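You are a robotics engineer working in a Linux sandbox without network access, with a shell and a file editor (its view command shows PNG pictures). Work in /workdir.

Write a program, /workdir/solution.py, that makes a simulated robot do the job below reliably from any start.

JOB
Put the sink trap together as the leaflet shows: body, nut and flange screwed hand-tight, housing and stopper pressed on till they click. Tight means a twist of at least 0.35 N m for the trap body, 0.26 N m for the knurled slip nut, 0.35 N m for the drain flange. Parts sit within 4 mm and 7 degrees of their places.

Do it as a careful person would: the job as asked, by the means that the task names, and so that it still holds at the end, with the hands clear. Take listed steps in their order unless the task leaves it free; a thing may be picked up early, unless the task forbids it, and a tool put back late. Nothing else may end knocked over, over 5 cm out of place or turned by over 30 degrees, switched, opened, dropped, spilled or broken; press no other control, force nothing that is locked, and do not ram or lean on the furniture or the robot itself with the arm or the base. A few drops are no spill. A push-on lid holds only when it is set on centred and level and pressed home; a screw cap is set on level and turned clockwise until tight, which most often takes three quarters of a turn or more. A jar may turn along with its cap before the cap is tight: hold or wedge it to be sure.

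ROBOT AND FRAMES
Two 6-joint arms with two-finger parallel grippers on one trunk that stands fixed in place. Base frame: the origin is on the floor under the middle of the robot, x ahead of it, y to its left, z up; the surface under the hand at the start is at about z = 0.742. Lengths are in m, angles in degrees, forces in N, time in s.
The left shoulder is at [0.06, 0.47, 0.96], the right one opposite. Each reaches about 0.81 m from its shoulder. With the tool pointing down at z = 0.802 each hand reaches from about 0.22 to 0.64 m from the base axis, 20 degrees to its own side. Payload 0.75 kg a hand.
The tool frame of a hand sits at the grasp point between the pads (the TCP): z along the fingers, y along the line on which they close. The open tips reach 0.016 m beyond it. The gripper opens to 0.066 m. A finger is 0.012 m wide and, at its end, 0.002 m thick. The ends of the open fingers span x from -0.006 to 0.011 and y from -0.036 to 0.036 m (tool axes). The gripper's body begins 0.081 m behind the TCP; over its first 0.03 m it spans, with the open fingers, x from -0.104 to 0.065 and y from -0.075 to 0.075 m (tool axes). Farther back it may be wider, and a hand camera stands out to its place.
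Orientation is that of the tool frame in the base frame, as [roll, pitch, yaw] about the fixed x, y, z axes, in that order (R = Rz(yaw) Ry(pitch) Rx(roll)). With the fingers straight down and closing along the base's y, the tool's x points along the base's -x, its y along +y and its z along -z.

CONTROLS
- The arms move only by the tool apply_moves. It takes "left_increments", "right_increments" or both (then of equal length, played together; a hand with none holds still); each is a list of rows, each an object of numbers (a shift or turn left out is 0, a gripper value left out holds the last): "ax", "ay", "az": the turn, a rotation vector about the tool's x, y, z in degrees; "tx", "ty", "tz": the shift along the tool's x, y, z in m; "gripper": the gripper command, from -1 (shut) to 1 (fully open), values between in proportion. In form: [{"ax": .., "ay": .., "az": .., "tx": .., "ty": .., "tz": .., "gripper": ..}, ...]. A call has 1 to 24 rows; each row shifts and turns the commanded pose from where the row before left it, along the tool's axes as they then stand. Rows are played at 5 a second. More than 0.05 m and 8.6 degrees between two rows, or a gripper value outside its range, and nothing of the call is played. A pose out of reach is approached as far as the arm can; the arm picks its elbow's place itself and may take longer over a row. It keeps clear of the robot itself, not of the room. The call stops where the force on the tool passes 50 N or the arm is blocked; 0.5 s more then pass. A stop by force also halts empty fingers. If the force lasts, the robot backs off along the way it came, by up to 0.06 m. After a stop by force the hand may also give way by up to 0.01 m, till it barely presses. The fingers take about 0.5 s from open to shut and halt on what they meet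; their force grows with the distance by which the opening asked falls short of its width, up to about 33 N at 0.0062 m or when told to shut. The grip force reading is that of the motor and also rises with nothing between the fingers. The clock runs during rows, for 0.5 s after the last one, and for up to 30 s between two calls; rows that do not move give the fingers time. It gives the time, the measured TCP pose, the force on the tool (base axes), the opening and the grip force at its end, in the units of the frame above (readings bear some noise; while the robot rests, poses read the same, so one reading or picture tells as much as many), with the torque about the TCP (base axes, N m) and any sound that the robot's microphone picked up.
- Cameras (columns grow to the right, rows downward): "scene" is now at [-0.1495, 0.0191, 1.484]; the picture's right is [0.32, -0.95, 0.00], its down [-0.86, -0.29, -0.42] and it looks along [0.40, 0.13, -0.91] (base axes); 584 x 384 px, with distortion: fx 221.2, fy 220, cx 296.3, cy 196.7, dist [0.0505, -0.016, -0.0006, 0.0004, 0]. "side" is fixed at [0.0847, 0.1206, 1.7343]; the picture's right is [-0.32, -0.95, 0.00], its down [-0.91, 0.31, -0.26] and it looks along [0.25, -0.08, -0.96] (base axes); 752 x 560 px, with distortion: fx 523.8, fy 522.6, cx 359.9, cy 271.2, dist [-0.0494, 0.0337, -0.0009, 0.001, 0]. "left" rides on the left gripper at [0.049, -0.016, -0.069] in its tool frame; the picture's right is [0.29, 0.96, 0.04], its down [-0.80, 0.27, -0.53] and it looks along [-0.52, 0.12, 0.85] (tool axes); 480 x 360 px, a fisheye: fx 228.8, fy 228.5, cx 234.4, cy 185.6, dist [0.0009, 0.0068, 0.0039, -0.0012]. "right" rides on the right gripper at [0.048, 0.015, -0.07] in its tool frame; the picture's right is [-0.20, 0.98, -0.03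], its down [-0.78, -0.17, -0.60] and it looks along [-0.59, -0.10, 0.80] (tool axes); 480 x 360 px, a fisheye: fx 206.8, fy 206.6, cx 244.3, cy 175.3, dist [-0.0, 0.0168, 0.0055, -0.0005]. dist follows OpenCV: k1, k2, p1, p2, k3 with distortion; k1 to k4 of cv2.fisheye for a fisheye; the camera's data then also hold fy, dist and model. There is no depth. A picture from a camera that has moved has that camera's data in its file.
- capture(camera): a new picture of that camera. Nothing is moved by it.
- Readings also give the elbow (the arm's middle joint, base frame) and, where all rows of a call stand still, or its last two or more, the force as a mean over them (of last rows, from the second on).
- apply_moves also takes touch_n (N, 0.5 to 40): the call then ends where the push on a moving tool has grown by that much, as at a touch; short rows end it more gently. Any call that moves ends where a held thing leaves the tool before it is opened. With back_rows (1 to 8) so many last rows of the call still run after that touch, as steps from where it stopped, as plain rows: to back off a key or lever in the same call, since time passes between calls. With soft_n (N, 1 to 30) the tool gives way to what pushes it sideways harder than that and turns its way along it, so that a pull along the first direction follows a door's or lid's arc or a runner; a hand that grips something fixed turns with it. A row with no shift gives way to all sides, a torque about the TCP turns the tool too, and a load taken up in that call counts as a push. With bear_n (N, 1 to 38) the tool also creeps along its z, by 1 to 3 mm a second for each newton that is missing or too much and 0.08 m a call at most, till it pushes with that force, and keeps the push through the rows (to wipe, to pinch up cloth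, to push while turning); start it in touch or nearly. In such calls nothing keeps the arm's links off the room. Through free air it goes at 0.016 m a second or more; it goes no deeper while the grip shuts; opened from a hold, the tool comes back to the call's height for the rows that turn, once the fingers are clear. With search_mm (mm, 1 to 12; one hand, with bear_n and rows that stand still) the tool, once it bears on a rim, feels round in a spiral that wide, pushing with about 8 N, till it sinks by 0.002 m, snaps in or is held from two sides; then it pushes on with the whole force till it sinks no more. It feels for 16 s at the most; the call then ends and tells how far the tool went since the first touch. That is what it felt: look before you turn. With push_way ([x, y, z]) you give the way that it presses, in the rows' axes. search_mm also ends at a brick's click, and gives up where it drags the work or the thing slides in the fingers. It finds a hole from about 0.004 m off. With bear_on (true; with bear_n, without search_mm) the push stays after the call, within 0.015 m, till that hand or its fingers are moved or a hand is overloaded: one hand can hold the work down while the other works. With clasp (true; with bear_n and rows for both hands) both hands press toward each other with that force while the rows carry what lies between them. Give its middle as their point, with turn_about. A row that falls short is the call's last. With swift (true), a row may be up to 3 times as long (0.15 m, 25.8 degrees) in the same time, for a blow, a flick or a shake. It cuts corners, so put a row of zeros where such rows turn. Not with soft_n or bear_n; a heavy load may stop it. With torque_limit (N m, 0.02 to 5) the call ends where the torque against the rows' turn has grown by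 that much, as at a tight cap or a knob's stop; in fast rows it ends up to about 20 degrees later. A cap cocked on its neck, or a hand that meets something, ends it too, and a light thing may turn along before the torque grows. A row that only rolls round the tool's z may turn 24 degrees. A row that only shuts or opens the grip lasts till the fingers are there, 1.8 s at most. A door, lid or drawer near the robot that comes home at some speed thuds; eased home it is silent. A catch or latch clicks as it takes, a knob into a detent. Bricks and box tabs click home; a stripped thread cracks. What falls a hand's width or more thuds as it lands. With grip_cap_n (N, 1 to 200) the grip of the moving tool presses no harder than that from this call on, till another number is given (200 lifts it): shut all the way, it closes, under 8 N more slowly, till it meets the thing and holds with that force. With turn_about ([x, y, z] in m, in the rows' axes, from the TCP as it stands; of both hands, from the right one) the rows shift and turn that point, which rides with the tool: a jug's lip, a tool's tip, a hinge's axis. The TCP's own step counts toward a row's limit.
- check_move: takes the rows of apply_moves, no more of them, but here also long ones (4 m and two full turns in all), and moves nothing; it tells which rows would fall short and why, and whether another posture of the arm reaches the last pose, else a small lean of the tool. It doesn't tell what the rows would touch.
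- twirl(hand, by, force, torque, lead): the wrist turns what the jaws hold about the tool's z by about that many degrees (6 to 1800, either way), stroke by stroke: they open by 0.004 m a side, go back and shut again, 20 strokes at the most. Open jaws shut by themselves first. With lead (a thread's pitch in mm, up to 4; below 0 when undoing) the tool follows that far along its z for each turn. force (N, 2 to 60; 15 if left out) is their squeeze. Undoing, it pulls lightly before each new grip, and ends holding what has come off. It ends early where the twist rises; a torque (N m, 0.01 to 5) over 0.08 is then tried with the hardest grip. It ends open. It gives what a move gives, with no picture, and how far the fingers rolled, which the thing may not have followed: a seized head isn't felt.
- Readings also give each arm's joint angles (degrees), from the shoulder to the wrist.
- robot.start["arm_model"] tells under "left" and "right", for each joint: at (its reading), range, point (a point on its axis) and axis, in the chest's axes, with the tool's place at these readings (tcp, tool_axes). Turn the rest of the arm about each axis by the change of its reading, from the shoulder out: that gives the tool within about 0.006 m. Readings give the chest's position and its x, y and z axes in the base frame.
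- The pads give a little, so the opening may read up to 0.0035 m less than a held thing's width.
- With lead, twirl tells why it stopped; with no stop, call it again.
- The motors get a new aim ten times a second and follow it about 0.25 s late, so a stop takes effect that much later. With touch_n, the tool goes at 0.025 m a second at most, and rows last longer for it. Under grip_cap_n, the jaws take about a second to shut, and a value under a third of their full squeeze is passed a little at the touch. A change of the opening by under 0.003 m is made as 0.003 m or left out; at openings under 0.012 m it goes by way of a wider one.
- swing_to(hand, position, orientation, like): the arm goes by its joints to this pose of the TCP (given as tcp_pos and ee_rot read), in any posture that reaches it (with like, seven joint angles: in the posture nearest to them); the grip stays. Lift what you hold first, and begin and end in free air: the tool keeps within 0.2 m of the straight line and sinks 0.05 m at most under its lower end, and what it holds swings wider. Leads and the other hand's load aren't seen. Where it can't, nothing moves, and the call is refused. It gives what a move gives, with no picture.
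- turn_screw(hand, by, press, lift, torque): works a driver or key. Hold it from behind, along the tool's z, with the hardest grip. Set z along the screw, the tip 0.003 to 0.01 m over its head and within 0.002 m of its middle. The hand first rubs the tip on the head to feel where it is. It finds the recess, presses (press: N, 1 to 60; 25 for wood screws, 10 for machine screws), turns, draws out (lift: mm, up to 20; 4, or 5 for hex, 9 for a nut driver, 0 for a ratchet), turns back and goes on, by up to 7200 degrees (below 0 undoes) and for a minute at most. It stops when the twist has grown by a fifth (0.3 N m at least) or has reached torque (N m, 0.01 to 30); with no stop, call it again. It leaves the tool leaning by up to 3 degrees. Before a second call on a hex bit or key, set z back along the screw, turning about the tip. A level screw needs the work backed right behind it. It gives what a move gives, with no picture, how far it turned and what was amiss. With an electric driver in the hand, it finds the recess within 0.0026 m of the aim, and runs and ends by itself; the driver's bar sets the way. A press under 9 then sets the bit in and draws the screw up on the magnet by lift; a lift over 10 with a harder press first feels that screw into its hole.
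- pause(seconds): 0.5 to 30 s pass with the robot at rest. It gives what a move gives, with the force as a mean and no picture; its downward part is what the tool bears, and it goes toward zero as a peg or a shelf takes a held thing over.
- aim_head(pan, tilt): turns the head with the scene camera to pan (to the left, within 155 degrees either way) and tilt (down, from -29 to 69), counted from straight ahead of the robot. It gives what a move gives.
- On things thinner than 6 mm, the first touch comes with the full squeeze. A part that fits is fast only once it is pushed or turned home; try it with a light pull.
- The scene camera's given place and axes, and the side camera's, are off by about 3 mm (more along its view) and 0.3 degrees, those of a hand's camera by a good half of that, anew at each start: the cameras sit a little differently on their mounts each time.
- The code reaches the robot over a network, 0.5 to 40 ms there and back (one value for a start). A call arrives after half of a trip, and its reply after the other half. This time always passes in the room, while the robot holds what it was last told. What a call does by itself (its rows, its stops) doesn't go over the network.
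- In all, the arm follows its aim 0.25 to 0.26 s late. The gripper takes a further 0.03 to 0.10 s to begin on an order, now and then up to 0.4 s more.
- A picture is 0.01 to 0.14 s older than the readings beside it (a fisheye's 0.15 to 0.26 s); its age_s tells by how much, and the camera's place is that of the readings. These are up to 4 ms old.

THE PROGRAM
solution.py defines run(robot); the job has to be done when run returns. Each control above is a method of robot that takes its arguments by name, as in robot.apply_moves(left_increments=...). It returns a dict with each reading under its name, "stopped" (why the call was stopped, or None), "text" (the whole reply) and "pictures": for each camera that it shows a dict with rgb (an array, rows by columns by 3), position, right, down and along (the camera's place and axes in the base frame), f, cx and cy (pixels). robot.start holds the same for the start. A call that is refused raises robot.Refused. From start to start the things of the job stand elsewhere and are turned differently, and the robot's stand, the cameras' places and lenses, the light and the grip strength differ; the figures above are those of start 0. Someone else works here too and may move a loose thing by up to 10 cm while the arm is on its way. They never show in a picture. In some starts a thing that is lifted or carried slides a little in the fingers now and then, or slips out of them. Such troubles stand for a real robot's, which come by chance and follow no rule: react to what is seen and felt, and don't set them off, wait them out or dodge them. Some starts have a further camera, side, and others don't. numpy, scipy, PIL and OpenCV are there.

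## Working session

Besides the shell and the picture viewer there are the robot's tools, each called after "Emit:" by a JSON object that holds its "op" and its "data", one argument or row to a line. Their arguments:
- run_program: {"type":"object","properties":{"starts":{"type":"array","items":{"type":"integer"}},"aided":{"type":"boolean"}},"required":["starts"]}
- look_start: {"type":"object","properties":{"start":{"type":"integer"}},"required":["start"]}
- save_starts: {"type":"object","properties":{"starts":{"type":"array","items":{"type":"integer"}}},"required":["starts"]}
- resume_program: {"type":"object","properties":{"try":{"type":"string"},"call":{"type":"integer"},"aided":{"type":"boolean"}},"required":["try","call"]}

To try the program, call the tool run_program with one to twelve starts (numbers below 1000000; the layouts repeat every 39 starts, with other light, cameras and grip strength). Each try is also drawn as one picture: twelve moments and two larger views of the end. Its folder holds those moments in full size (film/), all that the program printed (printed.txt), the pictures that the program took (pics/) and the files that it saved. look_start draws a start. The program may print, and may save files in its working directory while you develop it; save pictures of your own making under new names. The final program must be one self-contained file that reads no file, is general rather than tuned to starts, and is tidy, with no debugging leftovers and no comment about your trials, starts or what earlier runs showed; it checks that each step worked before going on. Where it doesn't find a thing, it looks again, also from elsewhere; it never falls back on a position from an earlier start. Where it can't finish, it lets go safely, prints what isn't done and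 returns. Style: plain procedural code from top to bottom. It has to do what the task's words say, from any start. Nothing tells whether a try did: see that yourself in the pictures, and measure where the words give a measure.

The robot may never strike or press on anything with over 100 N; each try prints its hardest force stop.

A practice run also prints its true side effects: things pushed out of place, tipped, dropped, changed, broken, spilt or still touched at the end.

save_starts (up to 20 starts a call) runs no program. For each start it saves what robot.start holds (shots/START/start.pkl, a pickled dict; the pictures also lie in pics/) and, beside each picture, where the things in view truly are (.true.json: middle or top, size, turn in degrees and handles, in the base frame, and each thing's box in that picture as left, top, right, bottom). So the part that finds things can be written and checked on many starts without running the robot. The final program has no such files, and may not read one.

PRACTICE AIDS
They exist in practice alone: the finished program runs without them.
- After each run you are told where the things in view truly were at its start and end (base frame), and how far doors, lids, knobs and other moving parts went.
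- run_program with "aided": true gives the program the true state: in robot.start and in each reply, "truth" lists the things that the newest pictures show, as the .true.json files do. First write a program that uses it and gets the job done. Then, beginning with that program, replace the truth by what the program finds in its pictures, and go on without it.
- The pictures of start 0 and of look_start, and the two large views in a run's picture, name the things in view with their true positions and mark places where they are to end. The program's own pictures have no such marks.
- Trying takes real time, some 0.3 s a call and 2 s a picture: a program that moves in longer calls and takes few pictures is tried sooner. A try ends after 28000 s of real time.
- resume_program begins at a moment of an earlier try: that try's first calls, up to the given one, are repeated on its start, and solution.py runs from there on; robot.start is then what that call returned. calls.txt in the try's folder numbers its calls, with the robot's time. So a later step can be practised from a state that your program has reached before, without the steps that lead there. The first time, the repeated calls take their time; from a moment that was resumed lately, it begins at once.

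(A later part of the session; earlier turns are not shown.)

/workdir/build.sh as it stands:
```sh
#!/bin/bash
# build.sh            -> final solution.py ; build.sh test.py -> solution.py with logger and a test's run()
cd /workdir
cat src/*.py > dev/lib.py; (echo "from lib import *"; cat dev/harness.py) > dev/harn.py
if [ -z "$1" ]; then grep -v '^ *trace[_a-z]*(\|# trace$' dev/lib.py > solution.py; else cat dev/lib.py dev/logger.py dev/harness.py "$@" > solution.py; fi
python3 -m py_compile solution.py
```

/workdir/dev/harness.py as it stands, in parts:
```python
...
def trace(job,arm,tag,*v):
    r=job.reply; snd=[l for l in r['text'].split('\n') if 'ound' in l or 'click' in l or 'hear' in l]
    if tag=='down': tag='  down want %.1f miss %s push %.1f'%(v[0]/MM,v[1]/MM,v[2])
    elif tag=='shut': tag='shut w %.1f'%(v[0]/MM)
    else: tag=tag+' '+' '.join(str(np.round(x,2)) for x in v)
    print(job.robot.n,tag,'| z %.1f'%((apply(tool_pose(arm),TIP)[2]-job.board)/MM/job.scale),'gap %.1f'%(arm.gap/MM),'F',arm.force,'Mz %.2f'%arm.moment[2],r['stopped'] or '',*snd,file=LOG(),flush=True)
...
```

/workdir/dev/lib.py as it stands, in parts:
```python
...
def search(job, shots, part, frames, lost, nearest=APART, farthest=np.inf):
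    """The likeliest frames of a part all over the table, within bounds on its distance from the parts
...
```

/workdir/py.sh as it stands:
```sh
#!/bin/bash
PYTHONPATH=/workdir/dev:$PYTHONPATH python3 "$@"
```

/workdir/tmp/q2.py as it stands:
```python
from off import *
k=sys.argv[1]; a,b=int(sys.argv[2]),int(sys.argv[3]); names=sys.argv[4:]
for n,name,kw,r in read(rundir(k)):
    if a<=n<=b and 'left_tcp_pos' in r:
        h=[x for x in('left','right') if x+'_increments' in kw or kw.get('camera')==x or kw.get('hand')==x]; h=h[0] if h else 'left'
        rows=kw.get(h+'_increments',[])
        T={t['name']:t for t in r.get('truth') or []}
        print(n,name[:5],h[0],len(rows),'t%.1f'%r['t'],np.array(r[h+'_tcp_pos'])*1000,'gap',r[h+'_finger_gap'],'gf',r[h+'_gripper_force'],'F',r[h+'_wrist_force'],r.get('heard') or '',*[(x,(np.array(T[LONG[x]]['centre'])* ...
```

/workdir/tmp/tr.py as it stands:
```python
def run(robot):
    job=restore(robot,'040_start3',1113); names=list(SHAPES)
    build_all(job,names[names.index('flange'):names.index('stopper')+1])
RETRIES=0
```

```bash
cd /workdir && cat src/60_moves.py src/70_look.py
```

```text
# ---------------------------------------------------------------- moving clear of things

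TIP = np.array([4 * MM, 0, 16 * MM])
HAND_BOXES = np.array([[(-36, -76, -112), (31, 76, -75)], [(-112, -22, -136), (-36, 22, -96)],
                       [(36, -29, -92), (64, 29, -64)], [(-42, -42, -230), (42, 42, -112)]]) * MM


def hand_points(gap):
    """Points that fill the fingers, and points that fill the rest of the hand, in the tool's frame."""
    fingers = [hull[:4] * k + hull[4:] * (1 - k) for hull in finger_hulls(gap, 2.5 * MM) for k in np.linspace(0, 1, 5)]
    fingers += [(level[:2] + level[2:]) / 2 for level in fingers]
    boxes = [np.stack(np.meshgrid(*[np.linspace(a, b, int((b - a) / 0.022) + 2) for a, b in box.T]), -1)
             for box in HAND_BOXES]
    return np.vstack(fingers), np.vstack([box.reshape(-1, 3) for box in boxes])


def bulk(job, part):
    """Radius, bottom and top of cylinders that hold a part, whichever way the body's outlet points."""
    outlet = [(48 * MM, 13 * MM, 43 * MM)] * (part.name == "body")
    return np.array([*part.shape[:, 1:4], *outlet]) * job.scale


def load_points(job, arm):
    """Points round the held part, in the tool's frame."""
    if not arm.holds:
        return np.zeros((0, 3))
    points = [radius * circle(12) + z * UP for radius, *ends in bulk(job, arm.holds) for z in ends]
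    return apply(arm.holds.frame, np.vstack(points))


def distance_to(job, part, points):
    local = apply(inverse(place_of(part)), points)
    radius, low, high = bulk(job, part).T[:, :, None]
    gaps = np.stack([length(local[:, :2]) - radius, np.maximum(low - local[:, 2], local[:, 2] - high)], -1)
    return (length(np.maximum(gaps, 0)) + np.minimum(gaps.max(2), 0)).min()


def over_base(arm, tool):
    """How much higher the wrist is than the robot allows it to be near its own base."""
    x, _, z = apply(tool, -arm.hand * UP)
    return z - np.interp(x, (0.205, 0.235), (0.868, 0.76))


def clearance(job, arm, tool, gap, skip=(), load=None):
    """Room between a hand at this pose and everything round it. The fingers may reach down to the board,
    unless the hand is on its way, when the points of its load are given."""
    fingers, body = hand_points(gap)
    points = apply(tool, np.vstack([fingers, body] + ([] if load is None else [load])))
    lowest = points[len(fingers) * (load is None):, 2].min()
    x, _, z = apply(tool, body[body[:, 2] > -0.14]).T
    room = [lowest - job.board - 8 * MM, job.scenery.query(points)[0].min() - 15 * MM,
            over_base(arm, tool) + 12 * MM, np.maximum(x - 0.166, z - 0.836).min()]
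    return min(room + [distance_to(job, part, points) for part in job.parts.values()
                       if part.hand is None and part.name not in skip])


def nearest_posture(arm, tool, near):
    """Joint angles for a pose, raised over the base and drawn in toward the shoulder as far as needed."""
    tool = shifted(tool, max(-over_base(arm, tool), 0) * UP)
    inward = unit((arm.shoulder - tool[:3, 3]) * [1, 1, 0])
    for draw in np.arange(0, 0.2, 0.004):
        q = solve(arm, shifted(tool, inward * draw), near)
        if q is not None:
            return q
    raise RuntimeError("a pose is out of the %s arm's reach" % arm.name)


def eased(arm, first, last, step):
    """Joint angles from first to last, gently at both ends."""
    one, two = chain(arm, first)[0], chain(arm, last)[0]
    count = int(max(length(two[:3, 3] - one[:3, 3]) / step, abs(last - first).max() / (6 * DEG))) + 1
    return [first + (last - first) * (1 - np.cos(np.pi * k / count)) / 2 for k in range(1, count + 1)]


def travel(job, arm, goal):
    """Go to a tool pose: up, across at the lowest height that clears everything, and down.
    Rows can't take the wrist through its straight posture, so there the arm swings by its joints."""
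    first = true_angles(arm)
    last = nearest_posture(arm, goal, None)
    ends = [chain(arm, q)[0] for q in (first, last)]
    load = load_points(job, arm)
    for height in job.board + np.arange(0.04, 0.38, 0.03):
        rise, over = [nearest_posture(arm, shifted(tool, UP * max(height - tool[2, 3], 0)), q)
                      for tool, q in zip(ends, (first, last))]
        if all(clearance(job, arm, chain(arm, q)[0], arm.gap, load=load) > 10 * MM
               for q in [rise] + eased(arm, rise, over, 20 * MM)):
            break
    path = eased(arm, first, rise, 20 * MM) + eased(arm, rise, over, 20 * MM) + eased(arm, over, last, 20 * MM)
    if any(q[4] * first[4] < 0 for q in path):
        path = [q for q in path if abs(q[4]) > 15 * DEG] + [last]
    rows = []
    for before, q in zip([first] + path, path):
        if before[4] * q[4] < 0:
            follow(job, arm, rows or [before], free=False)
            swing(job, arm, q)
            rows = []
        rows.append(q)
    follow(job, arm, rows)
    if length((tool_pose(arm) - ends[1])[:3, 3]) > 25 * MM:
        raise RuntimeError("the %s arm didn't get where it was sent" % arm.name)


def pressing(arm, q, force):
    """Further motor aim with which the fingertips press straight down."""
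    return -jacobian(arm, q, apply(chain(arm, q)[0], TIP * UP))[2] * force / STIFFNESS


def work_point(arm):
    """The underside of the part in the hand, or else the fingertips, in the tool's frame."""
    return arm.holds.frame[:3, 3] if arm.holds else TIP


def miss_of(arm, goal):
    return apply(tool_pose(arm), work_point(arm)) - apply(goal, work_point(arm))


def feed(job, arm, goal, most=4.0, way=-UP):
    """Go on straight to a pose in short steps, shortest at both ends, where touches are expected.
    Stops once the hand presses with the given force; returns the distance that is left."""
    miss = miss_of(arm, goal)
    first, left, lag, free, push = -miss @ way, -miss @ way, 0.0, -arm.force @ way, 0.0
    while left > 0.8 * MM and (lag < 2 * MM or push < most) and push < most + 5 and lag < 20 * MM:
        step = np.clip(0.4 * min(left, first - left) * (lag < 1.5 * MM and push < 2), 2 * MM, 6 * MM)
        step = min(step, max(left, 1.2 * MM))
        creep(job, arm, apply(tool_pose(arm), work_point(arm)), step * way, -0.6 * (miss + left * way))
        miss = miss_of(arm, goal)
        gone, left, push = left + miss @ way, -miss @ way, -arm.force @ way - free
        lag = max(lag + step - gone, 0) * (0.5 if gone > 0.5 * step else 1)
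        free += 0.4 * push * (lag < 1 * MM)
        trace(job, arm, "down", step, miss, lag / MM)
    return left


def straight(job, arm, goal, free=False):
    """Go straight to a pose with the same orientation, gently at first."""
    shift = tool_pose(arm)[:3, 3] - goal[:3, 3]
    shares = 1 - np.linspace(0, 1, int(length(shift) / (7 * MM)) + 3)[1:] ** 1.5
    follow(job, arm, [nearest_posture(arm, shifted(goal, shift * share), true_angles(arm)) for share in shares], free)


def rise(job, arm, height):
    straight(job, arm, shifted(tool_pose(arm), height * UP))


def run_up(arm, goal):
    """Where a descent to a pose begins: above it and a little aside, so that shoulder and elbow are already
    turning their way when the hand gets there."""
    _, axes, points = chain(arm, nearest_posture(arm, goal, None))
    swings = np.cross(axes[1:3], points[3] - points[1:3])
    return 18 * MM * UP + 0.7 * DEG * np.sign(UP @ np.linalg.pinv(swings)) @ swings


def line_up(job, arm, goal, slack=1 * MM):
    """Come down to a pose in free air; go up and come again if the hand ends beside it."""
    offset, start = np.zeros(3), run_up(arm, goal)
    for _ in range(3):
        if length(miss_of(arm, goal) - start) > 5 * MM:
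            straight(job, arm, shifted(goal, start + offset))
        straight(job, arm, shifted(goal, 0.45 * start + offset), free=True)
        feed(job, arm, goal)
        if length(miss_of(arm, goal)[:2]) < slack:
            return
        offset = offset - miss_of(arm, goal) * [1, 1, 0]


def leaning(yaw, lean):
    """Orientation of a hand whose fingers point down and, by the lean, toward the heading yaw."""
    return about(2, yaw) @ about(1, -lean) @ FINGERS_DOWN


def park(job, arm):
    if abs(true_angles(arm) - PARKED).max() > 5 * DEG:
        travel(job, arm, chain(arm, PARKED)[0])


def other_arm(job, arm):
    return job.arms[arm is job.arms[0]]


# ---------------------------------------------------------------- close looks

def outward(arm, point):
    return np.arctan2(*(point - arm.shoulder)[1::-1])


def viewpoints(job, arm, parts):
    """Two tool poses, well apart, from which the hand's camera sees much of the parts' outlines."""
    target, options = top_of(job, parts[0]), []
    tool, load = tool_pose(arm), load_points(job, arm)
    shot = Record(arm=arm, lens=arm.lens, gap=arm.gap, clear=None, reads={a.name: a.read for a in job.arms})
    for lean in (0, 15, 30, 40, 50):
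        yaw = outward(arm, target)
        rotation = leaning(yaw, lean * DEG)
        lowest = (np.vstack([hand_points(arm.gap)[0], load]) @ rotation[2]).min()
        for back in (-50, -25, 0, 25, 50):
            for aside in (-60, -30, 30, 60):
                place = target + about(2, yaw) @ [-back * MM, aside * MM, 16 * MM - lowest]
                q = solve(arm, pose(rotation, place))
                if q is None or q[4] < 20 * DEG or spare_reach(arm, q) < 22 * MM:
                    continue
                if clearance(job, arm, pose(rotation, place), arm.gap, load=load) < 10 * MM:
                    continue
                shot.reads[arm.name] = q - joint_errors(arm, q) @ arm.errors[:9]
                eye = camera_pose(shot)[:3, 3]
                seen = sum(len(in_sight(job, shot, part, job.parts.values(), 6 * MM)[0]) for part in parts)
                options.append((seen / length(eye - target), unit(eye - target), pose(rotation, place)))
    pairs = [(one, two) for k, one in enumerate(options) for two in options[:k]]
    if not pairs:
        raise RuntimeError("the %s hand can't get a view of the %s" % (arm.name, parts[0].name))
    best = max(pairs, key=lambda p: p[0][0] * p[1][0] * min(length(p[0][1] - p[1][1]), 0.6))
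    return sorted((option[2] for option in best), key=lambda view: length(view[:3, 3] - tool[:3, 3]))


def two_views(job, arm, parts):
    shots = []
    for view in viewpoints(job, arm, parts):
        travel(job, arm, view)
        shots.append(snap(job, arm))
    return shots


def refit(job, shots, parts, wide=0.0, tilt=0.01 * DEG, high=0.2 * MM):
    """Bring parts that hang together into line with the pictures; wide and high: how far off they may be."""
    others = list(job.parts.values())
    if wide:
        rough_fit(job, shots, parts, others, wide, high)
    return fit_parts(job, shots, parts, others, doubt=1.2 * MM + 10 * MM * tilt, tilt=tilt, lift=high)


def see_load(job, arm, shots):
    """See how the held part sits in the fingers, in which it may have slid; returns the fit's score."""
    part, before = arm.holds, arm.holds.frame
    firm, frame = refit(job, shots, [part], tilt=(3 if part.name in RINGS else 0.7) * DEG, high=1.5 * MM), part.frame
    part.frame = before
    slid = refit(job, shots, [part], wide=7 * MM, tilt=7 * DEG, high=7 * MM)
    if slid < firm + 0.05:
        part.frame = frame
    return max(firm, slid)


def check_load(job, arm, shots):
    if see_load(job, arm, shots) < FOUND or not grips(job, arm, arm.holds):
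        raise RuntimeError("the %s doesn't show in the fingers" % arm.holds.name)


def on_axis(job, height):
    """A point on the trap's axis, at a height in mm of the nominal size."""
    return job.parts["cup"].frame[:3, 3] + height * MM * job.scale * UP


def height_of(job, point):
    return (point[2] - job.parts["cup"].frame[2, 3]) / MM / job.scale


def trap_parts(job):
    return [job.parts[name] for name in job.built]


def parts_near(job, part):
    """A part of the trap and the firm parts that are about as high, the topmost first."""
    parts = [each for each in trap_parts(job) if each is part or each.name not in RINGS + ("strainer",)]
    parts.sort(key=lambda each: -top_of(job, each)[2])
    return [each for each in parts if abs(top_of(job, each) - top_of(job, part))[2] < 50 * MM]


def centre_trap(job, point):
    for part in trap_parts(job):
        part.frame = pose(np.eye(3), [point[0], point[1], part.frame[2, 3]])


def check_trap(job, shots, part, high=0.2 * MM, error=0.2 * MM):
    """Find the trap's axis where it passes through a part, whose height on the trap may be off by high.
    Returns how much higher, within an error, the whole trap shows to this hand than it was reckoned."""
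    parts = parts_near(job, part)
    frames = [each.frame for each in parts]
    for wide in (0, 36 * MM):
        for each, frame in zip(parts, frames):
            each.frame = frame
        rough_fit(job, shots, parts, job.parts.values(), wide, 0)
        together = refit(job, shots, parts, wide=9 * MM, high=error)
        if together > SURE:
            break
    higher = (parts[0].frame - frames[0])[2, 3] * UP
    centre_trap(job, parts[0].frame[:3, 3])
    score = refit(job, shots, [part], high=high)
    centre_trap(job, part.frame[:3, 3])
    move_parts(parts, pose(np.eye(3), -higher))
    if (together if part.name == "cup" else score) < FOUND:
        raise RuntimeError("the %s doesn't show where it was" % part.name)
    return higher


def outlet_heading(job, shots):
    """Which way the trap body's outlet points."""
    body, angles = job.parts["body"], np.arange(72) * 5 * DEG
    outlet = Record(name="outlet", shape=np.array([(11.5, 13, 20, 48, 0, 0)]) * MM)
    frames = [body.frame @ pose(about(2, angle) @ about(1, np.pi / 2), 30 * MM * job.scale * UP) for angle in angles]
    return angles[np.argmax([try_shifts(job, shots, [copy_at(outlet, frame)], [body], np.zeros((1, 3)), 1.0, 2 * MM)
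                             for frame in frames])]


def see_gasket(job, shots, seat):
    """How far the gasket's top lies above its seat, and how that grows toward x and y, in mm. The neck hides
    the far side of a seated gasket, so its outer edge is sought there at all heights."""
    gasket, lifts, found = job.parts["gasket"], np.arange(-3, 20, 0.4), 0
    out = circle(72)
    for shot in shots:
        cup = copy_at(job.parts["cup"], job.parts["cup"].frame)
        fit_parts(job, [shot], [cup], [job.parts["strainer"]], doubt=1.2 * MM, tilt=0.01 * DEG, lift=0.01 * MM)
        eye = apply(inverse(cup.frame), camera_pose(shot)[:3, 3])
        points = job.scale * (gasket.shape[0, 1] * out + (seat - 0.4 + lifts[:, None, None]) * MM * UP)
        hidden = behind(job.scale * cup.shape[-1:] * [1, 1.08, 1, 1, 1, 1], points.reshape(-1, 3), eye)
        seen = ~hidden.reshape(-1, len(out)) & (out[:, :2] @ unit(eye[:2]) < 0.2)
        edges = along_edges(shot, apply(cup.frame, points), np.cross(UP, out))
        found = found + (edges - 0.35) * seen
    planes = lattice((10, 8, 8), 0.5) + [8, 0, 0]
    rows = np.round((planes[:, :1] + planes[:, 1:] @ out[:, :2].T - lifts[0]) / 0.4).astype(int)
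    inside = (rows.min(1) >= 0) & (rows.max(1) < len(lifts))
    return planes[inside][found[rows[inside], np.arange(len(out))].sum(1).argmax()]


def see_ring(job, shots, ring):
    """How far the washer or the seal lies above its seat, and how that grows toward x and y, in mm.
    It is sought in its seat and cocked on the rim."""
    rim, radius = top_of(job, job.parts[STEPS[ring.name].on]), ring.shape[0, 0] * job.scale
    others, shifts = [part for part in trap_parts(job) if part is not ring], lattice((6, 6, 1.5), 1.5) * MM
    trials = [copy_at(ring, pose(turn_onto(UP, UP - slope * heading(angle)), rim - 0.9 * radius * slope * UP))
              for slope in (0.1, 0.25, 0.4, 0.6) for angle in np.arange(12) * 30 * DEG] + [copy_at(ring, ring.frame)]
    scores = np.array([try_shifts(job, shots, [trial], others, shifts) for trial in trials])
    best = trials[scores.max(1).argmax()]
    best.frame = shifted(best.frame, shifts[scores.max(0).argmax()])
    score = fit_parts(job, shots, [best], others, doubt=1.5 * MM, tilt=8 * DEG)
    trace_fit(job, shots, [best], ring.frame, score)
    return np.r_[max((best.frame - ring.frame)[2, 3], 0), -radius * best.frame[:2, 2]] / MM * (score > SURE)
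```

```bash
cd /workdir && cat dev/tr.sh dev/tf.sh dev/res.sh; cat dev/harness.py; grep -h "rests" runs/05[6-9]_start*/trace.txt runs/062_*/trace.txt | head -3
```

```text
#!/bin/bash
# tr.sh RUN [first last]: short trace
awk -v a=${2:-0} -v b=${3:-99999} '{if ($1+0>0) n=$1} n>=a && n<=b' /workdir/runs/$1/trace.txt | grep -v ' down \|found\| fit \| turn \| bear \|reached\| shut ' | sed 's/ | z .* F / F/' | cut -c1-150
#!/bin/bash
# tf.sh RUN first last: full trace
awk -v a=${2:-0} -v b=${3:-99999} '{if ($1+0>0) n=$1} n>=a && n<=b' /workdir/runs/$1/trace.txt | grep -v '  true\|found' | cut -c1-${4:-150}
#!/bin/bash
# res.sh RUN_startK N first [last] : build a program that resumes at checkpoint N with the parts first..last
cd /workdir
cat > tmp/tr.py <<EOT
def run(robot):
    job=restore(robot,'$1',$2); names=list(SHAPES)
    build_all(job,names[names.index('$3'):names.index('${4:-stopper}')+1])
RETRIES=${5:-0}
EOT
./build.sh tmp/tr.py
LONG={'cup':'trap cup','strainer':'hair strainer','gasket':'black gasket','body':'trap body','pipe':'inlet pipe','washer':'blue slip washer','nut':'knurled slip nut','housing':'brass drain housing','seal':'red basin seal','flange':'drain flange','stopper':'pop-up stopper'}
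SCALES=[.93,.948,1.056,.948,.927,.962,.945,.929,1.079,1.023,1.041,.931,.931,1.021,.948,1.072,1.079,1.021,.946,.999,1.033,.967,1.04,1.019,1.072,.931]
def true_part(truth,name,s):
    t=truth[LONG[name]]; c=np.array(t['centre'],float); y=(t['yaw']+90)*DEG
    if name=='body': c=c-10.2*MM*s*heading(y)
    c[2]-=SHAPES[name][-1][3]*MM*s/2
    return make_part(name,pose(about(2,y),c))
def tilt_of(F): return angle_between(F[:3,2],UP)/DEG
np.set_printoptions(precision=2,suppress=True,linewidth=220,sign=' ',floatmode='fixed')
import pickle,copy,time
def checkpoint(job):
    r=job.robot; sh=getattr(job,'shots',None); job.robot=None; job.shots=None
    pickle.dump(job,open('state_%d.pkl'%r.n,'wb')); job.robot=r; job.shots=sh; print('checkpoint',r.n)
def restore(robot,run,n):
    job=pickle.load(open('/workdir/runs/%s/state_%d.pkl'%(run,n),'rb')); job.robot=Logged(robot); job.robot.n=n; job.heard=''
    for p in job.parts.values(): p.shape=np.array(SHAPES[p.name])*MM
    return job
def near_views(shots,p,n=8):
    c=p.frame[:3,3]+UP*p.shape[-1,3]
    v=[s for s in shots if sample(clear_view(s),project(s,c[None]))[0]>0]
    return sorted(v,key=lambda s:length(camera_pose(s)[:3,3]-c))[:n]
def parts_from_truth(job,shots,truth):
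    job.scale=truth['inlet pipe']['size'][2]/.075
    off=np.zeros(3)
    for it in range(3):
        job.parts={}; d=[]
        for n in SHAPES:
            p=true_part(truth,n,job.scale); c=p.frame[:3,3].copy(); p.frame[:3,3]+=off
            fit_parts(job,near_views(shots,p),[p],doubt=(5,3,2)[it]*MM,tilt=(8 if truth[LONG[n]].get('tilt',0)>3 else .1)*DEG,size=.01 if it==1 and n in('seal','gasket') else 1e-5); job.parts[n]=p; d.append(p.frame[:3,3]-c)
        off=np.median(d,0)
    job.off=off; job.board=job.parts['seal'].frame[2,3]-7.5*MM
def setup(robot):
    robot=Logged(robot); s=robot.start
    job=Record(robot=robot,heard='',arms=[make_arm(s,h) for h in('left','right')]); take_readings(job,s)
    for a in job.arms: swing(job,a,PARKED)
    shots=[x for a in job.arms for x in survey(job,a)]
    cal=calibrate(job,shots); parts_from_truth(job,shots,robot.truth); map_surroundings(job,cal.points); job.built=[]; print('scale',job.scale,'off',job.off/MM)
    checkpoint(job); return job
def state(job,arm,tag=''):
    T=tool_pose(arm); r=job.reply
    snd=[l for l in r['text'].split('\n') if 'ound' in l or 'click' in l or 'hear' in l]
    print(job.robot.n,tag,'tip',(apply(T,TIP)-[0,0,job.board])/MM,'gap %.1f gf %.1f'%(arm.gap/MM,r[arm.name+'_gripper_force']),'F',arm.force,'M',arm.moment,'dq',(arm.aim-arm.read)/DEG,r['stopped'] or '',*snd)
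VERBOSE=[True]
def trace(job,arm,tag,*v):
    r=job.reply; snd=[l for l in r['text'].split('\n') if 'ound' in l or 'click' in l or 'hear' in l]
    if tag=='down': tag='  down want %.1f miss %s push %.1f'%(v[0]/MM,v[1]/MM,v[2])
    elif tag=='shut': tag='shut w %.1f'%(v[0]/MM)
    else: tag=tag+' '+' '.join(str(np.round(x,2)) for x in v)
    print(job.robot.n,tag,'| z %.1f'%((apply(tool_pose(arm),TIP)[2]-job.board)/MM/job.scale),'gap %.1f'%(arm.gap/MM),'F',arm.force,'Mz %.2f'%arm.moment[2],r['stopped'] or '',*snd,file=LOG(),flush=True)
_log=[]
def LOG():
    if not _log: _log.append(open('trace.txt','w'))
    return _log[0]
def say(*a): print(*a,file=LOG(),flush=True)
def trace_fit(job,shots,parts,b,sc):
    a=place_of(parts[0],shots[0])
    say(job.robot.n,'fit',parts[0].name,'x%d'%len(parts),'held' if parts[0].hand else '','score %.2f'%sc,'moved',(a[:3,3]-b[:3,3])/MM,'tilt',a[:2,2]/DEG,'z %.1f'%((a[2,3]-job.board)/MM/job.scale),truth_note(job,parts[0],a))
    job.robot.note('look',errors=[x.errors for x in job.arms],scale=job.scale,fit=[p.name for p in parts],parts={p.name:(p.frame,p.hand and p.hand.name) for p in job.parts.values()},label=parts[0].name+' %.2f'%sc,count=len(shots))
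def tell(job,*names):
    T=job.robot.truth; c=true_part(T,'cup',job.scale).frame[:3,3]
    for n in names:
        if LONG[n] in T: t=T[LONG[n]]; say('  true',n,(true_part(T,n,job.scale).frame[:3,3]-(c if n!='cup' else 0))/MM/(job.scale if n!='cup' else 1),'yaw',t['yaw'],'tilt',t.get('tilt'),'@',t['n'])
def truth_note(job,p,a):
    t=job.robot.truth.get(LONG[p.name])
    if not t or t['n']<job.robot.n-1 or not hasattr(job,'off'): return ''
    c=true_part(job.robot.truth,p.name,job.scale).frame[:3,3]+UP*p.shape[-1,3]*job.scale/2
    return '| err %s ttilt %s yaw %s'%((apply(place_of(p),UP*p.shape[-1,3]*job.scale/2)-c-job.off)/MM,t.get('tilt'),t['yaw'])
def trace_found(job,*ts):
  for t in ts:
    say('  found',t.name,'%.2f'%t.merit,t.frame[:3,3]/MM-[0,0,job.board/MM],'tilt %.0f'%tilt_of(t.frame))
def trace_trouble(job,e):
    import traceback
    print('   at call',job.robot.n); say(job.robot.n,'TROUBLE',e,[f.name for f in traceback.extract_tb(e.__traceback__)][1:])
    if job.robot.truth and hasattr(job,'scale'): job.robot.capture(camera='scene'); tell(job,*SHAPES)
def trace_done(job,part):
    print(part.name,'done at %.0f s'%job.reply['t'],end=' ')
    if job.robot.truth: tell(job,*job.built[-2:])
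    checkpoint(job)
_run,_find,_refit=run,find_everything,refit
def refit(job,shots,parts,*a,**k):
    b=place_of(parts[0],shots[0]); s=_refit(job,shots,parts,*a,**k)
    if hasattr(getattr(job,'robot',0),'note'): trace_fit(job,shots,parts,b,s)
    return s
def find_everything(job,higher=0):
    _find(job,higher); T=job.robot.truth
    if T:
        d=np.array([middle_of(job,p)-(T[LONG[n]]['centre'] if n!='body' else middle_of(job,true_part(T,n,job.scale))) for n,p in job.parts.items()]); job.off=np.median(d,0)
        print('off',job.off/MM,'worst %.1f'%(length(d-job.off).max()/MM),end=' ')
    print('scale %.3f'%job.scale,end=' '); checkpoint(job)
def run(robot): _run(Logged(robot))
def wrap(a): return (a+np.pi)%(2*np.pi)-np.pi
196 rests 0.61 | z 51.2 gap 12.2 F [-1.70  2.60  6.40] Mz -0.01 
325 rests -1.05 | z 94.5 gap 39.0 F [-0.70  0.60  5.50] Mz 0.00 
585 rests -0.95 | z 121.2 gap 32.2 F [ 2.10 -1.90  7.10] Mz 0.01 
```

```bash
cd /workdir && cat > tmp/r1.py <<'E'
import glob,re,collections
R=collections.defaultdict(list)
for f in sorted(glob.glob('runs/0[56]*_start*/trace.txt')):
    if int(f[5:8])<52: continue
    name=None
    for l in open(f):
        m=re.search(r'===== take (\w+)',l)
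        if m: name=m.group(1)
        m=re.match(r'(\d+) rests (\S+)',l)
        if m: R[name].append((float(m.group(2)),f[6:8]+'_'+f.split('start')[1].split('/')[0]))
for n,v in R.items():
    v.sort(); print(n,len(v),'min',v[0],'med',v[len(v)//2][0],'top',v[-7:])
E
python3 tmp/r1.py; dev/tf.sh 062_start39 296 330 170; ./py.sh tmp/q2.py 62_39 296 322 cup body 2>&1 | cut -c1-220
```

```text
strainer 42 min (0.31, '54_10') med 1.58 top [(2.26, '59_59'), (2.41, '59_55'), (2.47, '62_63'), (2.55, '55_13'), (2.57, '57_20'), (2.62, '56_16'), (3.04, '58_52')]
body 43 min (-1.37, '62_64') med 0.03 top [(0.89, '57_21'), (0.95, '62_60'), (0.96, '59_55'), (1.08, '58_52'), (1.26, '58_23'), (1.29, '56_16'), (2.03, '62_39')]
pipe 42 min (-2.43, '62_63') med -0.58 top [(0.22, '62_64'), (0.46, '59_58'), (0.61, '62_61'), (0.64, '62_62'), (0.71, '57_19'), (1.16, '62_58'), (2.49, '55_12')]
nut 42 min (-0.55, '59_43') med 1.59 top [(2.47, '55_13'), (2.66, '56_12'), (2.89, '58_24'), (2.97, '62_60'), (4.23, '56_16'), (8.26, '59_54'), (9.2, '55_10')]
housing 37 min (-1.04, '55_13') med 1.15 top [(1.73, '59_55'), (1.78, '62_42'), (1.86, '57_19'), (1.87, '57_18'), (1.91, '62_64'), (2.35, '62_58'), (3.07, '58_23')]
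flange 35 min (-2.01, '57_17') med -0.32 top [(0.7, '59_55'), (0.92, '58_24'), (1.18, '62_62'), (1.29, '58_52'), (1.74, '59_56'), (3.34, '57_21'), (3.42, '62_60')]
stopper 41 min (-2.17, '56_16') med -0.91 top [(8.58, '59_25'), (9.0, '59_25'), (9.17, '59_25'), (9.23, '59_25'), (9.52, '57_18'), (10.43, '59_25'), (11.53, '59_57')]
296 shut w 37.2 | z 47.3 gap 34.7 F [-1.16  1.28  5.02] Mz -0.02 
298 fit body x1 held score 0.46 moved [ 0.07 -0.42  1.29] tilt [ 0.62 -0.24] z 24.5 | err [ 0.42 -0.25 -1.12] ttilt 0 yaw -31.0
298 fit body x1 held score 0.47 moved [-0.10 -0.35  1.29] tilt [ 0.79 -0.28] z 24.5 | err [ 0.33 -0.21 -1.12] ttilt 0 yaw -31.0
303 fit body x1 held score 0.49 moved [-0.09  0.19 -0.01] tilt [ 0.94 -0.90] z 67.8 | err [ 1.73  0.45 -2.03] ttilt 15 yaw -29.0
303 fit body x1 held score 0.49 moved [-0.10  0.20 -0.02] tilt [ 0.96 -0.92] z 67.8 | err [ 1.73  0.46 -2.05] ttilt 15 yaw -29.0
303 fit cup x1  score 0.51 moved [ 0.50 -0.11 -0.16] tilt [-0.00  0.00] z -0.7 | err [ 1.57 -0.59 -0.41] ttilt 0 yaw -180.0
303 fit cup x1  score 0.52 moved [ 0.02 -0.02 -0.01] tilt [-0.00  0.00] z -0.7 | err [ 1.59 -0.61 -0.42] ttilt 0 yaw -180.0
307   down want 2.0 miss [-0.95  0.22  9.93] push 0.0 | z 113.1 gap 34.7 F [ 0.30 -0.60 -1.30] Mz 0.06 
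308   down want 2.0 miss [-0.69  0.14  6.93] push 0.0 | z 109.9 gap 34.7 F [-0.50 -0.60 -0.70] Mz 0.06 
309   down want 2.0 miss [-0.94  0.63  4.32] push 0.0 | z 107.0 gap 34.7 F [-1.20  1.10 -0.70] Mz 0.09 
310   down want 2.0 miss [ 0.05  0.44  2.52] push 0.1 | z 105.1 gap 34.7 F [-0.20  0.90  0.20] Mz 0.06 
311   down want 2.0 miss [-0.20  0.71  0.20] push 0.0 | z 102.6 gap 34.7 F [-0.20  1.80 -0.70] Mz 0.08 
312 fit body x1 held score 0.51 moved [-0.08 -0.26 -0.05] tilt [ 0.35 -0.02] z 54.7 | err [ 0.30  1.28 -1.00] ttilt 1 yaw 75.0
312 fit body x1 held score 0.51 moved [-0.05 -0.27 -0.10] tilt [ 0.33  0.05] z 54.6 | err [ 0.32  1.31 -1.04] ttilt 1 yaw 75.0
313   down want 2.0 miss [ 0.10 -0.56  6.35] push 0.3 | z 101.1 gap 34.7 F [-0.40  1.10 -0.90] Mz 0.05 
314   down want 2.0 miss [ 0.96 -1.47  4.44] push 0.2 | z 99.1 gap 34.7 F [ 0.70  0.10 -0.50] Mz 0.05 
315   down want 2.0 miss [ 1.21 -1.26  3.97] push 1.7 | z 98.6 gap 34.7 F [-0.30 -3.30  6.20] Mz 0.12 
316   down want 2.0 miss [ 1.16 -1.15  4.03] push 3.8 | z 98.6 gap 34.7 F [ 0.80 -5.10 10.00] Mz 0.13 
316 rests 2.03 | z 98.6 gap 34.7 F [ 0.80 -5.10 10.00] Mz 0.13 
322 fit body x1 held score 0.54 moved [-0.42  0.42  0.32] tilt [ 1.45 -1.46] z 65.5 | err [ 0.85  0.50 -1.88] ttilt 16 yaw -30.0
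322 fit body x1 held score 0.53 moved [-0.42  0.43  0.27] tilt [ 1.50 -1.51] z 65.4 | err [ 0.86  0.50 -1.94] ttilt 16 yaw -30.0
322 fit cup x1  score 0.03 moved [ 8.55  7.10 -1.99] tilt [-0.00 -0.00] z -2.7 | err [-36.86 -30.51 -26.26] ttilt 16 yaw 75.0
322 fit cup x1  score 0.08 moved [-1.16  0.41  2.13] tilt [ 0.00  0.00] z 1.7 | err [-44.17 -70.80 -22.13] ttilt 16 yaw 75.0
322 fit cup x1  score 0.08 moved [ 0.10 -0.00 -0.00] tilt [ 0.00  0.00] z 1.7 | err [-44.07 -70.80 -22.14] ttilt 16 yaw 75.0
322 TROUBLE the cup doesn't show where it was ['add_part', 'set_on', 'check_trap']
326 fit body x1 held score 0.18 moved [ 0.21  0.33 -0.70] tilt [-1.58  0.45] z 50.3 | err [ 4.82 -4.15 -3.06] ttilt 16 yaw -29.0
326 fit body x1 held score 0.28 moved [-3.76  2.30 -3.06] tilt [ 2.59 -3.11] z 47.8 | err [ 2.75 -3.80 -5.47] ttilt 16 yaw -29.0
329   down want 2.0 miss [20.14 -2.14 39.54] push 2.1 | z 98.3 gap 34.7 F [ 6.30 -1.10 16.90] Mz -0.03 
330   down want 2.0 miss [19.26 -2.66 39.56] push 4.1 | z 98.3 gap 34.7 F [  6.30   0.30  17.40] Mz -0.02 
296 apply l 1 t340.5 [ 521.00    6.00  809.20] gap 0.0347 gf 31.3 F [-0.2, 0.3, 5.6]  ('cup', [393, 134, 771], 0, -180.0) ('body', [524, 8, 773], 0, -31.0)
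297 apply l 9 t342.8 [ 520.90    5.30  832.50] gap 0.0347 gf 30.9 F [-0.1, 0.3, -4.8]  ('cup', [393, 134, 771], 0, -180.0) ('body', [525, 7, 796], 0, -31.0)
299 apply l 24 t348.8 [ 411.10   85.60  870.80] gap 0.0347 gf 31.0 F [4.0, -4.2, -3.5]  ('cup', [393, 134, 771], 0, -180.0) ('body', [415, 88, 836], 1, -30.0)
300 apply l 4 t350.1 [ 393.70  100.70  872.50] gap 0.0347 gf 30.8 F [3.5, -3.9, -3.5]  ('cup', [393, 134, 771], 0, -180.0) ('body', [397, 103, 837], 1, -30.0)
302 apply l 8 t352.3 [ 453.90  161.50  878.40] gap 0.0347 gf 31.2 F [-4.4, 2.0, -1.3]  ('cup', [393, 134, 771], 0, -180.0) ('body', [453, 172, 844], 15, -29.0)
304 apply l 24 t358.6 [ 390.50  132.40  904.70] gap 0.0347 gf 31.5 F [-1.0, 3.2, -1.6]  ('cup', [393, 134, 771], 0, -180.0) ('body', [386, 133, 874], 1, 75.0)
305 apply l 3 t359.7 [ 388.90  134.50  884.20] gap 0.0347 gf 30.9 F [0.7, -0.6, -0.2]  ('cup', [393, 134, 771], 0, -180.0) ('body', [384, 135, 853], 1, 75.0)
306 apply l 5 t361.2 [ 389.00  134.50  868.30] gap 0.0347 gf 31.2 F [0.3, 0.0, 0.1]  ('cup', [393, 134, 771], 0, -180.0) ('body', [384, 134, 837], 1, 75.0)
307 apply l 1 t362.0 [ 388.80  135.10  866.20] gap 0.0347 gf 31.1 F [0.3, -0.6, -1.3]  ('cup', [393, 134, 771], 0, -180.0) ('body', [384, 135, 835], 1, 75.0)
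308 apply l 1 t362.7 [ 389.10  135.00  863.20] gap 0.0347 gf 31.2 F [-0.5, -0.6, -0.7]  ('cup', [393, 134, 771], 0, -180.0) ('body', [384, 135, 832], 1, 75.0)
309 apply l 1 t363.4 [ 389.00  135.30  860.60] gap 0.0347 gf 31.4 F [-1.2, 1.1, -0.7]  ('cup', [393, 134, 771], 0, -180.0) ('body', [384, 135, 829], 1, 75.0)
310 apply l 1 t364.2 [ 389.90  135.20  858.80] gap 0.0347 gf 30.8 F [-0.2, 0.9, 0.2]  ('cup', [393, 134, 771], 0, -180.0) ('body', [385, 135, 827], 1, 75.0)
311 apply l 1 t364.9 [ 389.70  135.40  856.50] gap 0.0347 gf 31.1 F [-0.2, 1.8, -0.7]  ('cup', [393, 134, 771], 0, -180.0) ('body', [385, 135, 825], 1, 75.0)
313 apply l 1 t365.9 [ 390.00  134.60  855.10] gap 0.0347 gf 30.3 F [-0.4, 1.1, -0.9]  ('cup', [393, 134, 771], 0, -180.0) ('body', [385, 135, 824], 1, 75.0)
314 apply l 1 t366.6 [ 390.80  133.90  853.20] gap 0.0347 gf 31.2 F [0.7, 0.1, -0.5]  ('cup', [393, 134, 771], 0, -180.0) ('body', [386, 134, 822], 1, 75.0)
315 apply l 1 t367.3 [ 390.90  134.00  852.70] gap 0.0347 gf 31.0 F [-0.3, -3.3, 6.2]  ('cup', [393, 134, 771], 0, -180.0) ('body', [386, 134, 822], 1, 74.0)
316 apply l 1 t368.0 [ 390.60  134.10  852.70] gap 0.0347 gf 30.8 F [0.8, -5.1, 10.0]  ('cup', [393, 134, 771], 0, -180.0) ('body', [386, 134, 822], 1, 74.0)
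317 apply l 6 t369.8 [ 389.60  135.40  874.80] gap 0.0347 gf 31.2 F [1.0, -1.1, -6.3]  ('cup', [394, 133, 795], 1, -179.0) ('body', [385, 135, 844], 1, 75.0)
318 apply l 24 t375.9 [ 391.60   99.10  905.00] gap 0.0347 gf 31.3 F [3.4, -4.8, -4.5]  ('cup', [390, 94, 821], 2, 77.0) ('body', [395, 102, 870], 2, -30.0)
319 apply l 4 t377.2 [ 394.30  101.90  870.10] gap 0.0347 gf 30.8 F [0.0, 0.1, -0.9]  ('cup', [392, 97, 787], 1, 76.0) ('body', [398, 104, 835], 1, -30.0)
321 apply l 8 t379.4 [ 454.10  159.50  876.20] gap 0.0347 gf 31.2 F [-3.6, 2.4, -2.5]  ('cup', [440, 171, 795], 16, 75.0) ('body', [454, 170, 842], 16, -30.0)
```

```bash
cd /workdir && cat src/40_parts.py; sed -i 's/<52/<0/; s/0\[56\]\*_start/0*_start/' tmp/r1.py; python3 tmp/r1.py | grep 'body\|flange\|nut'
```

```text
# ---------------------------------------------------------------- parts

# Each part is a stack of tubes, in mm at the nominal size:
# inner radius, outer radius, bottom, top, and the bevels of the top's inner and outer edge.
SHAPES = {
    "cup": [(18.8, 27, 1, 40, 0, 0), (18.8, 22.5, 40, 52, 0.7, 0.8)],
    "strainer": [(14, 17.2, 0, 17.5, 0, 0), (0, 2.5, 17.5, 41.5, 0, 0), (0, 6.4, 41.5, 55.3, 0, 0)],
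    "gasket": [(23.2, 27, 0, 3, 0, 0)],
    "body": [(16.5, 27, 0, 44, 0, 3.7), (16.5, 20, 44, 56, 0.7, 0.8)],
    "pipe": [(13, 16, 0, 75, 0.6, 0.6)],
    "washer": [(16.7, 19.5, 0, 6, 0, 0)],
    "nut": [(16.4, 24.8, 0, 18, 0, 1.1)],
    "housing": [(16.4, 20, 0, 16, 0, 0), (16.4, 26.7, 16, 33, 0, 0), (16.4, 19.7, 33, 39, 0.7, 0.7)],
    "seal": [(20.5, 27, 0, 7, 0, 0)],
    "flange": [(12.5, 16, 0, 13.5, 0, 0), (12.5, 29, 13.5, 21, 1, 1)],
    "stopper": [(0, 11.8, 0, 15, 0, 0), (0, 23.7, 15, 23.2, 0, 1)],
}
RINGS = ("gasket", "washer", "seal")
EDGE_STEPS = np.arange(-12, 12.1, 0.5)
# Shares of a part's outline that the pictures must bear out for it to count as found, and as beyond doubt.
FOUND = 0.24
SURE = 0.35


def make_part(name, frame):
    """frame: the middle of the part's underside, in the base frame or, while a hand holds it, in the tool's."""
    return Record(name=name, shape=np.array(SHAPES[name]) * MM, frame=frame, hand=None, heading=0.0, turned=0.0)


def copy_at(part, frame):
    return Record(name=part.name, shape=part.shape, frame=frame, hand=None)


def carrier_of(part, shot=None):
    return np.eye(4) if part.hand is None else tool_pose(part.hand, shot and shot.reads[part.hand.name])


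def place_of(part, shot=None):
    return carrier_of(part, shot) @ part.frame


def top_of(job, part):
    return apply(place_of(part), part.shape[-1, 3] * job.scale * UP)


def middle_of(job, part):
    return apply(place_of(part), part.shape[-1, 3] * job.scale / 2 * UP)


def heights(job, part):
    """How low and how high a part reaches, however it lies."""
    frame = place_of(part)
    along, across = part.shape[:, 2:4] * frame[2, 2], part.shape[:, 1:2] * length(frame[:2, 2])
    return frame[2, 3] + job.scale * np.array([(along - across).min(), (along + across).max()])


def behind(tubes, points, eye):
    """Which of the points the tubes hide from the eye; all in the tubes' frame."""
    solids = np.vstack([tubes[:, :4] - tubes[:, 5:] * [0, 0, 0, 1],
                        tubes[:, :4] + tubes[:, [4, 5, 5, 5]] * [1, -1, 0, 0]])
    inner, outer, low, high = (solids + np.array([1, -1, 1, -1]) * 0.15 * MM).T[:, :, None]
    way = eye - points + 1e-9
    ends = np.sort(np.clip([(low - points[:, 2]) / way[:, 2], (high - points[:, 2]) / way[:, 2]], 0, 1), 0)
    closest = np.clip(-(points * way)[:, :2].sum(1) / (way ** 2)[:, :2].sum(1), *ends)
    radius = length(points[:, :2] + np.array([*ends, closest])[..., None] * way[:, :2])
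    return np.any((ends[1] > ends[0]) & (radius[2] < outer) & (radius.max(0) > inner), 0)


def seen_shape(part):
    """A part's tubes as they show; a ring's rounded edges make it look thinner than it is."""
    return part.shape + np.array([0, 0, 0.5, -0.4, 0, 0]) * MM * (part.name in RINGS)


def rims(part):
    """Radius and height of the circular edges that show on a part, at the nominal size."""
    if part.name in RINGS:
        return np.array([(r, z) for r in part.shape[0, :2] for z in seen_shape(part)[0, 2:4]])
    found = set()
    for inner, _, _, high, bevel, _ in part.shape[part.shape[:, 0] > 0][-1:]:
        found |= {(inner + bevel, high), (inner, high - bevel)}
    for _, outer, low, high, _, bevel in part.shape:
        found |= {(outer, low), (outer, high - bevel), (outer - bevel, high)}
    return np.array(sorted(found))


def outline(job, part, eye, spacing):
    """Points on the rims and flanks that the eye sees, and the way the outline runs there."""
    tubes, points, ways = seen_shape(part) * job.scale, [], []
    for radius, z in rims(part) * job.scale:
        angle = np.linspace(0, 2 * np.pi, int(2 * np.pi * radius / spacing), endpoint=False)
        points.append(np.c_[radius * np.cos(angle), radius * np.sin(angle), z + 0 * angle])
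        ways.append(np.c_[-np.sin(angle), np.cos(angle), 0 * angle])
    for _, outer, low, high, _, bevel in tubes[tubes[:, 1] < 0.7 * length(eye[:2])]:
        z = np.arange(low + spacing / 2, high - bevel, spacing)[:, None]
        for side in (-1, 1):
            points.append(outer * heading(np.arctan2(eye[1], eye[0]) + side * np.arccos(outer / length(eye[:2])))
                          + z * UP)
            ways.append(UP + 0 * z)
    points, ways = np.vstack(points), np.vstack(ways)
    seen = ~behind(tubes, points, eye)
    return points[seen], ways[seen]


def contrast(shot):
    """The picture, smoothed a little, on a scale on which its grain is about the same everywhere."""
    if shot.smooth is None:
        shot.smooth = cv2.GaussianBlur(np.sqrt(shot.rgb.astype(np.float32) + 20), (0, 0), 0.7)
    return shot.smooth


def edge_map(shot, blur):
    """Which way the picture's edges run, as the cosine and sine of twice the angle; strong ones count no more."""
    if blur not in shot.maps:
        x, y = (cv2.Scharr(contrast(shot), cv2.CV_32F, k, 1 - k, scale=1 / 32) for k in (1, 0))
        power = (x * x + y * y).sum(2)
        level = 0.5 * power + cv2.GaussianBlur(power, (0, 0), 1.5) + 0.1
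        field = np.dstack([(y * y - x * x).sum(2), -2 * (x * y).sum(2)]) * (clear_view(shot) / level)[..., None]
        shot.maps[blur] = cv2.GaussianBlur(field, (0, 0), blur)
    return shot.maps[blur]


def in_sight(job, shot, part, others, spacing):
    """The part's outline in the base frame, without what the fingers and other parts hide."""
    frame, eye = place_of(part, shot), camera_pose(shot)[:3, 3]
    points, ways = outline(job, part, apply(inverse(frame), eye), spacing)
    points = apply(frame, points)
    seen = sample(clear_view(shot), project(shot, points)) > 0
    for other in others:
        into = inverse(place_of(other, shot))
        apart = angle_between(-apply(into, eye), into[:3, :3] @ (frame[:3, 3] - eye))
        if other is not part and apart * length(apply(into, eye)) < 0.11:
            seen &= ~behind(other.shape * job.scale, apply(into, points), apply(into, eye))
    return points[seen], ways[seen] @ frame[:3, :3].T


def edges_near(job, shot, part, others=(), spacing=2 * MM):
    """Follow a part's outline through a picture. Gives its points, how the picture's outline shifts
    crosswise when they move, and where and how strong the edges are that lie beside each."""
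    points, ways = in_sight(job, shot, part, others, spacing)
    nudged = project(shot, points[:, None] + 0.1 * MM * np.eye(4, 3, -1))
    pixels, slope = nudged[:, 0], (nudged[:, 1:] - nudged[:, :1]) / (0.1 * MM)
    along = np.einsum("ni,nij->nj", ways, slope)
    across = unit(along)[:, ::-1] * [1, -1]
    grid = pixels[:, None] + across[:, None] * EDGE_STEPS[:, None]
    profile = sum(sample(contrast(shot), grid + k * spacing * along[:, None]) for k in (-0.33, 0, 0.33)) / 3
    step = length(profile[:, 2:] - profile[:, :-2])
    before, at, after = step[:, :-2], step[:, 1:-1], step[:, 2:]
    peak = (at > before) & (at >= after) & (sample(clear_view(shot), grid[:, 2:-2]) > 0)
    return Record(points=points, pixels=pixels, slope=np.einsum("nij,nj->ni", slope, across),
                  offset=EDGE_STEPS[2:-2] + peak * 0.25 * (after - before) / (abs(2 * at - before - after) + 1e-9),
                  strength=peak * at ** 2 / (at ** 2 + 0.6 ** 2), span=np.minimum(length(along) * spacing, 4))


def likeness(edges, blur):
    """For each outline point: how well edges within blur pixels bear it out, and their mean offset."""
    weight = edges.strength * np.exp(-0.5 * (edges.offset / blur) ** 2)
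    total = weight.sum(1)
    return np.minimum(total, 1), (weight * edges.offset).sum(1) / (total + 1e-9)


def along_edges(shot, points, ways, shifts=0.0, blur=0.7):
    """How well a picture's edges run the given ways at the points, after each of the shifts."""
    along = unit(project(shot, points + 0.1 * MM * ways) - project(shot, points))
    found = sample(edge_map(shot, blur), project(shot, points + shifts))
    return found[..., 0] * (along[..., 0] ** 2 - along[..., 1] ** 2) + found[..., 1] * 2 * along.prod(-1)


def try_shifts(job, shots, parts, others, shifts, blur=0.7, spacing=4 * MM):
    """How well the parts' outlines would lie on the pictures' edges after each of the shifts."""
    total, count = np.zeros(len(shifts)), 1
    for shot in shots:
        for part in parts:
            points, ways = in_sight(job, shot, part, others, spacing)
            carried = (place_of(part, shot) @ inverse(place_of(part, shots[0])))[:3, :3]
            total += along_edges(shot, points, ways, (shifts @ carried.T)[:, None], blur).sum(1)
            count += len(points)
    return total / count


def lattice(reach, step):
    """Shifts in even steps, up to a reach along x, y and z."""
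    axes = [np.arange(-int(r / step), int(r / step) + 1) * step for r in reach]
    return np.stack(np.meshgrid(*axes, indexing="ij"), -1).reshape(-1, 3)


def move_parts(parts, move, shot=None):
    for part in parts:
        part.frame = inverse(carrier_of(part, shot)) @ move @ place_of(part, shot)


def rough_fit(job, shots, parts, others, wide, high):
    shifts = lattice((wide, wide, high), 1.2 * MM)
    move_parts(parts, pose(np.eye(3), shifts[try_shifts(job, shots, parts, others, shifts).argmax()]), shots[0])


def fit_parts(job, shots, parts, others=(), doubt=3 * MM, tilt=2 * DEG, size=1e-5, lift=9 * MM):
    """Shift and tilt parts that hang together until their outlines lie on the pictures' edges.
    Returns the share of the outline that is borne out."""
    start = place_of(parts[0], shots[0])
    spread = np.r_[3 * doubt, 3 * doubt, lift, tilt, tilt, size, np.full(3 * len(shots), 0.3 * MM)]
    total, score = np.zeros(len(spread)), 0.0
    for reach in np.geomspace(doubt, 0.15 * MM, 14):
        normal, pull, borne, whole = np.diag(spread ** -2), -total / spread ** 2, 0, 1e-9
        frame = place_of(parts[0], shots[0])
        centre = apply(frame, parts[0].shape[-1, 3] * job.scale * UP)
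        for k, shot in enumerate(shots):
            carried = place_of(parts[0], shot) @ inverse(frame)
            for part in parts:
                edges = edges_near(job, shot, part, [*parts, *others])
                slope = edges.slope @ carried[:3, :3]
                lever = apply(inverse(carried), edges.points) - centre
                rows = np.zeros((len(slope), len(spread)))
                rows[:, :6] = np.c_[slope, np.cross(lever, slope) @ start[:3, :2], (lever * slope).sum(1)]
                rows[:, 6 + 3 * k:9 + 3 * k] = slope * (part.hand is not shot.arm)
                edges.offset = edges.offset - (rows[:, 6:] @ total[6:])[:, None]
                blur = np.clip(reach * length(slope), 0.6, 5)
                weight, offset = likeness(edges, blur[:, None])
                borne, whole = borne + weight @ edges.span, whole + edges.span.sum()
                weight = 0.05 * weight * edges.span / blur ** 2
                normal += (rows.T * weight) @ rows
                pull += rows.T @ (weight * offset)
        change = np.linalg.solve(normal, pull) * 1.3
        total += change
        job.scale *= 1 + change[5]
        move_parts(parts, shifted(swung(np.eye(4), turn(start[:3, :2] @ change[3:5]), centre),
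                                  change[:3] + change[5] * (frame[:3, 3] - centre)), shots[0])
        score = borne / whole
    return score
body 71 min (-1.37, '62_64') med 0.09 top [(2.54, '36_3'), (2.89, '35_3'), (3.72, '36_3'), (3.9, '36_3'), (4.16, '36_3'), (4.18, '36_3'), (4.27, '36_3')]
nut 55 min (-0.55, '59_43') med 1.52 top [(2.72, '50_8'), (2.89, '58_24'), (2.97, '62_60'), (4.23, '56_16'), (7.07, '42_0'), (8.26, '59_54'), (9.2, '55_10')]
flange 46 min (-2.01, '57_17') med 0.01 top [(0.92, '58_24'), (1.13, '42_0'), (1.18, '62_62'), (1.29, '58_52'), (1.74, '59_56'), (3.34, '57_21'), (3.42, '62_60')]
```

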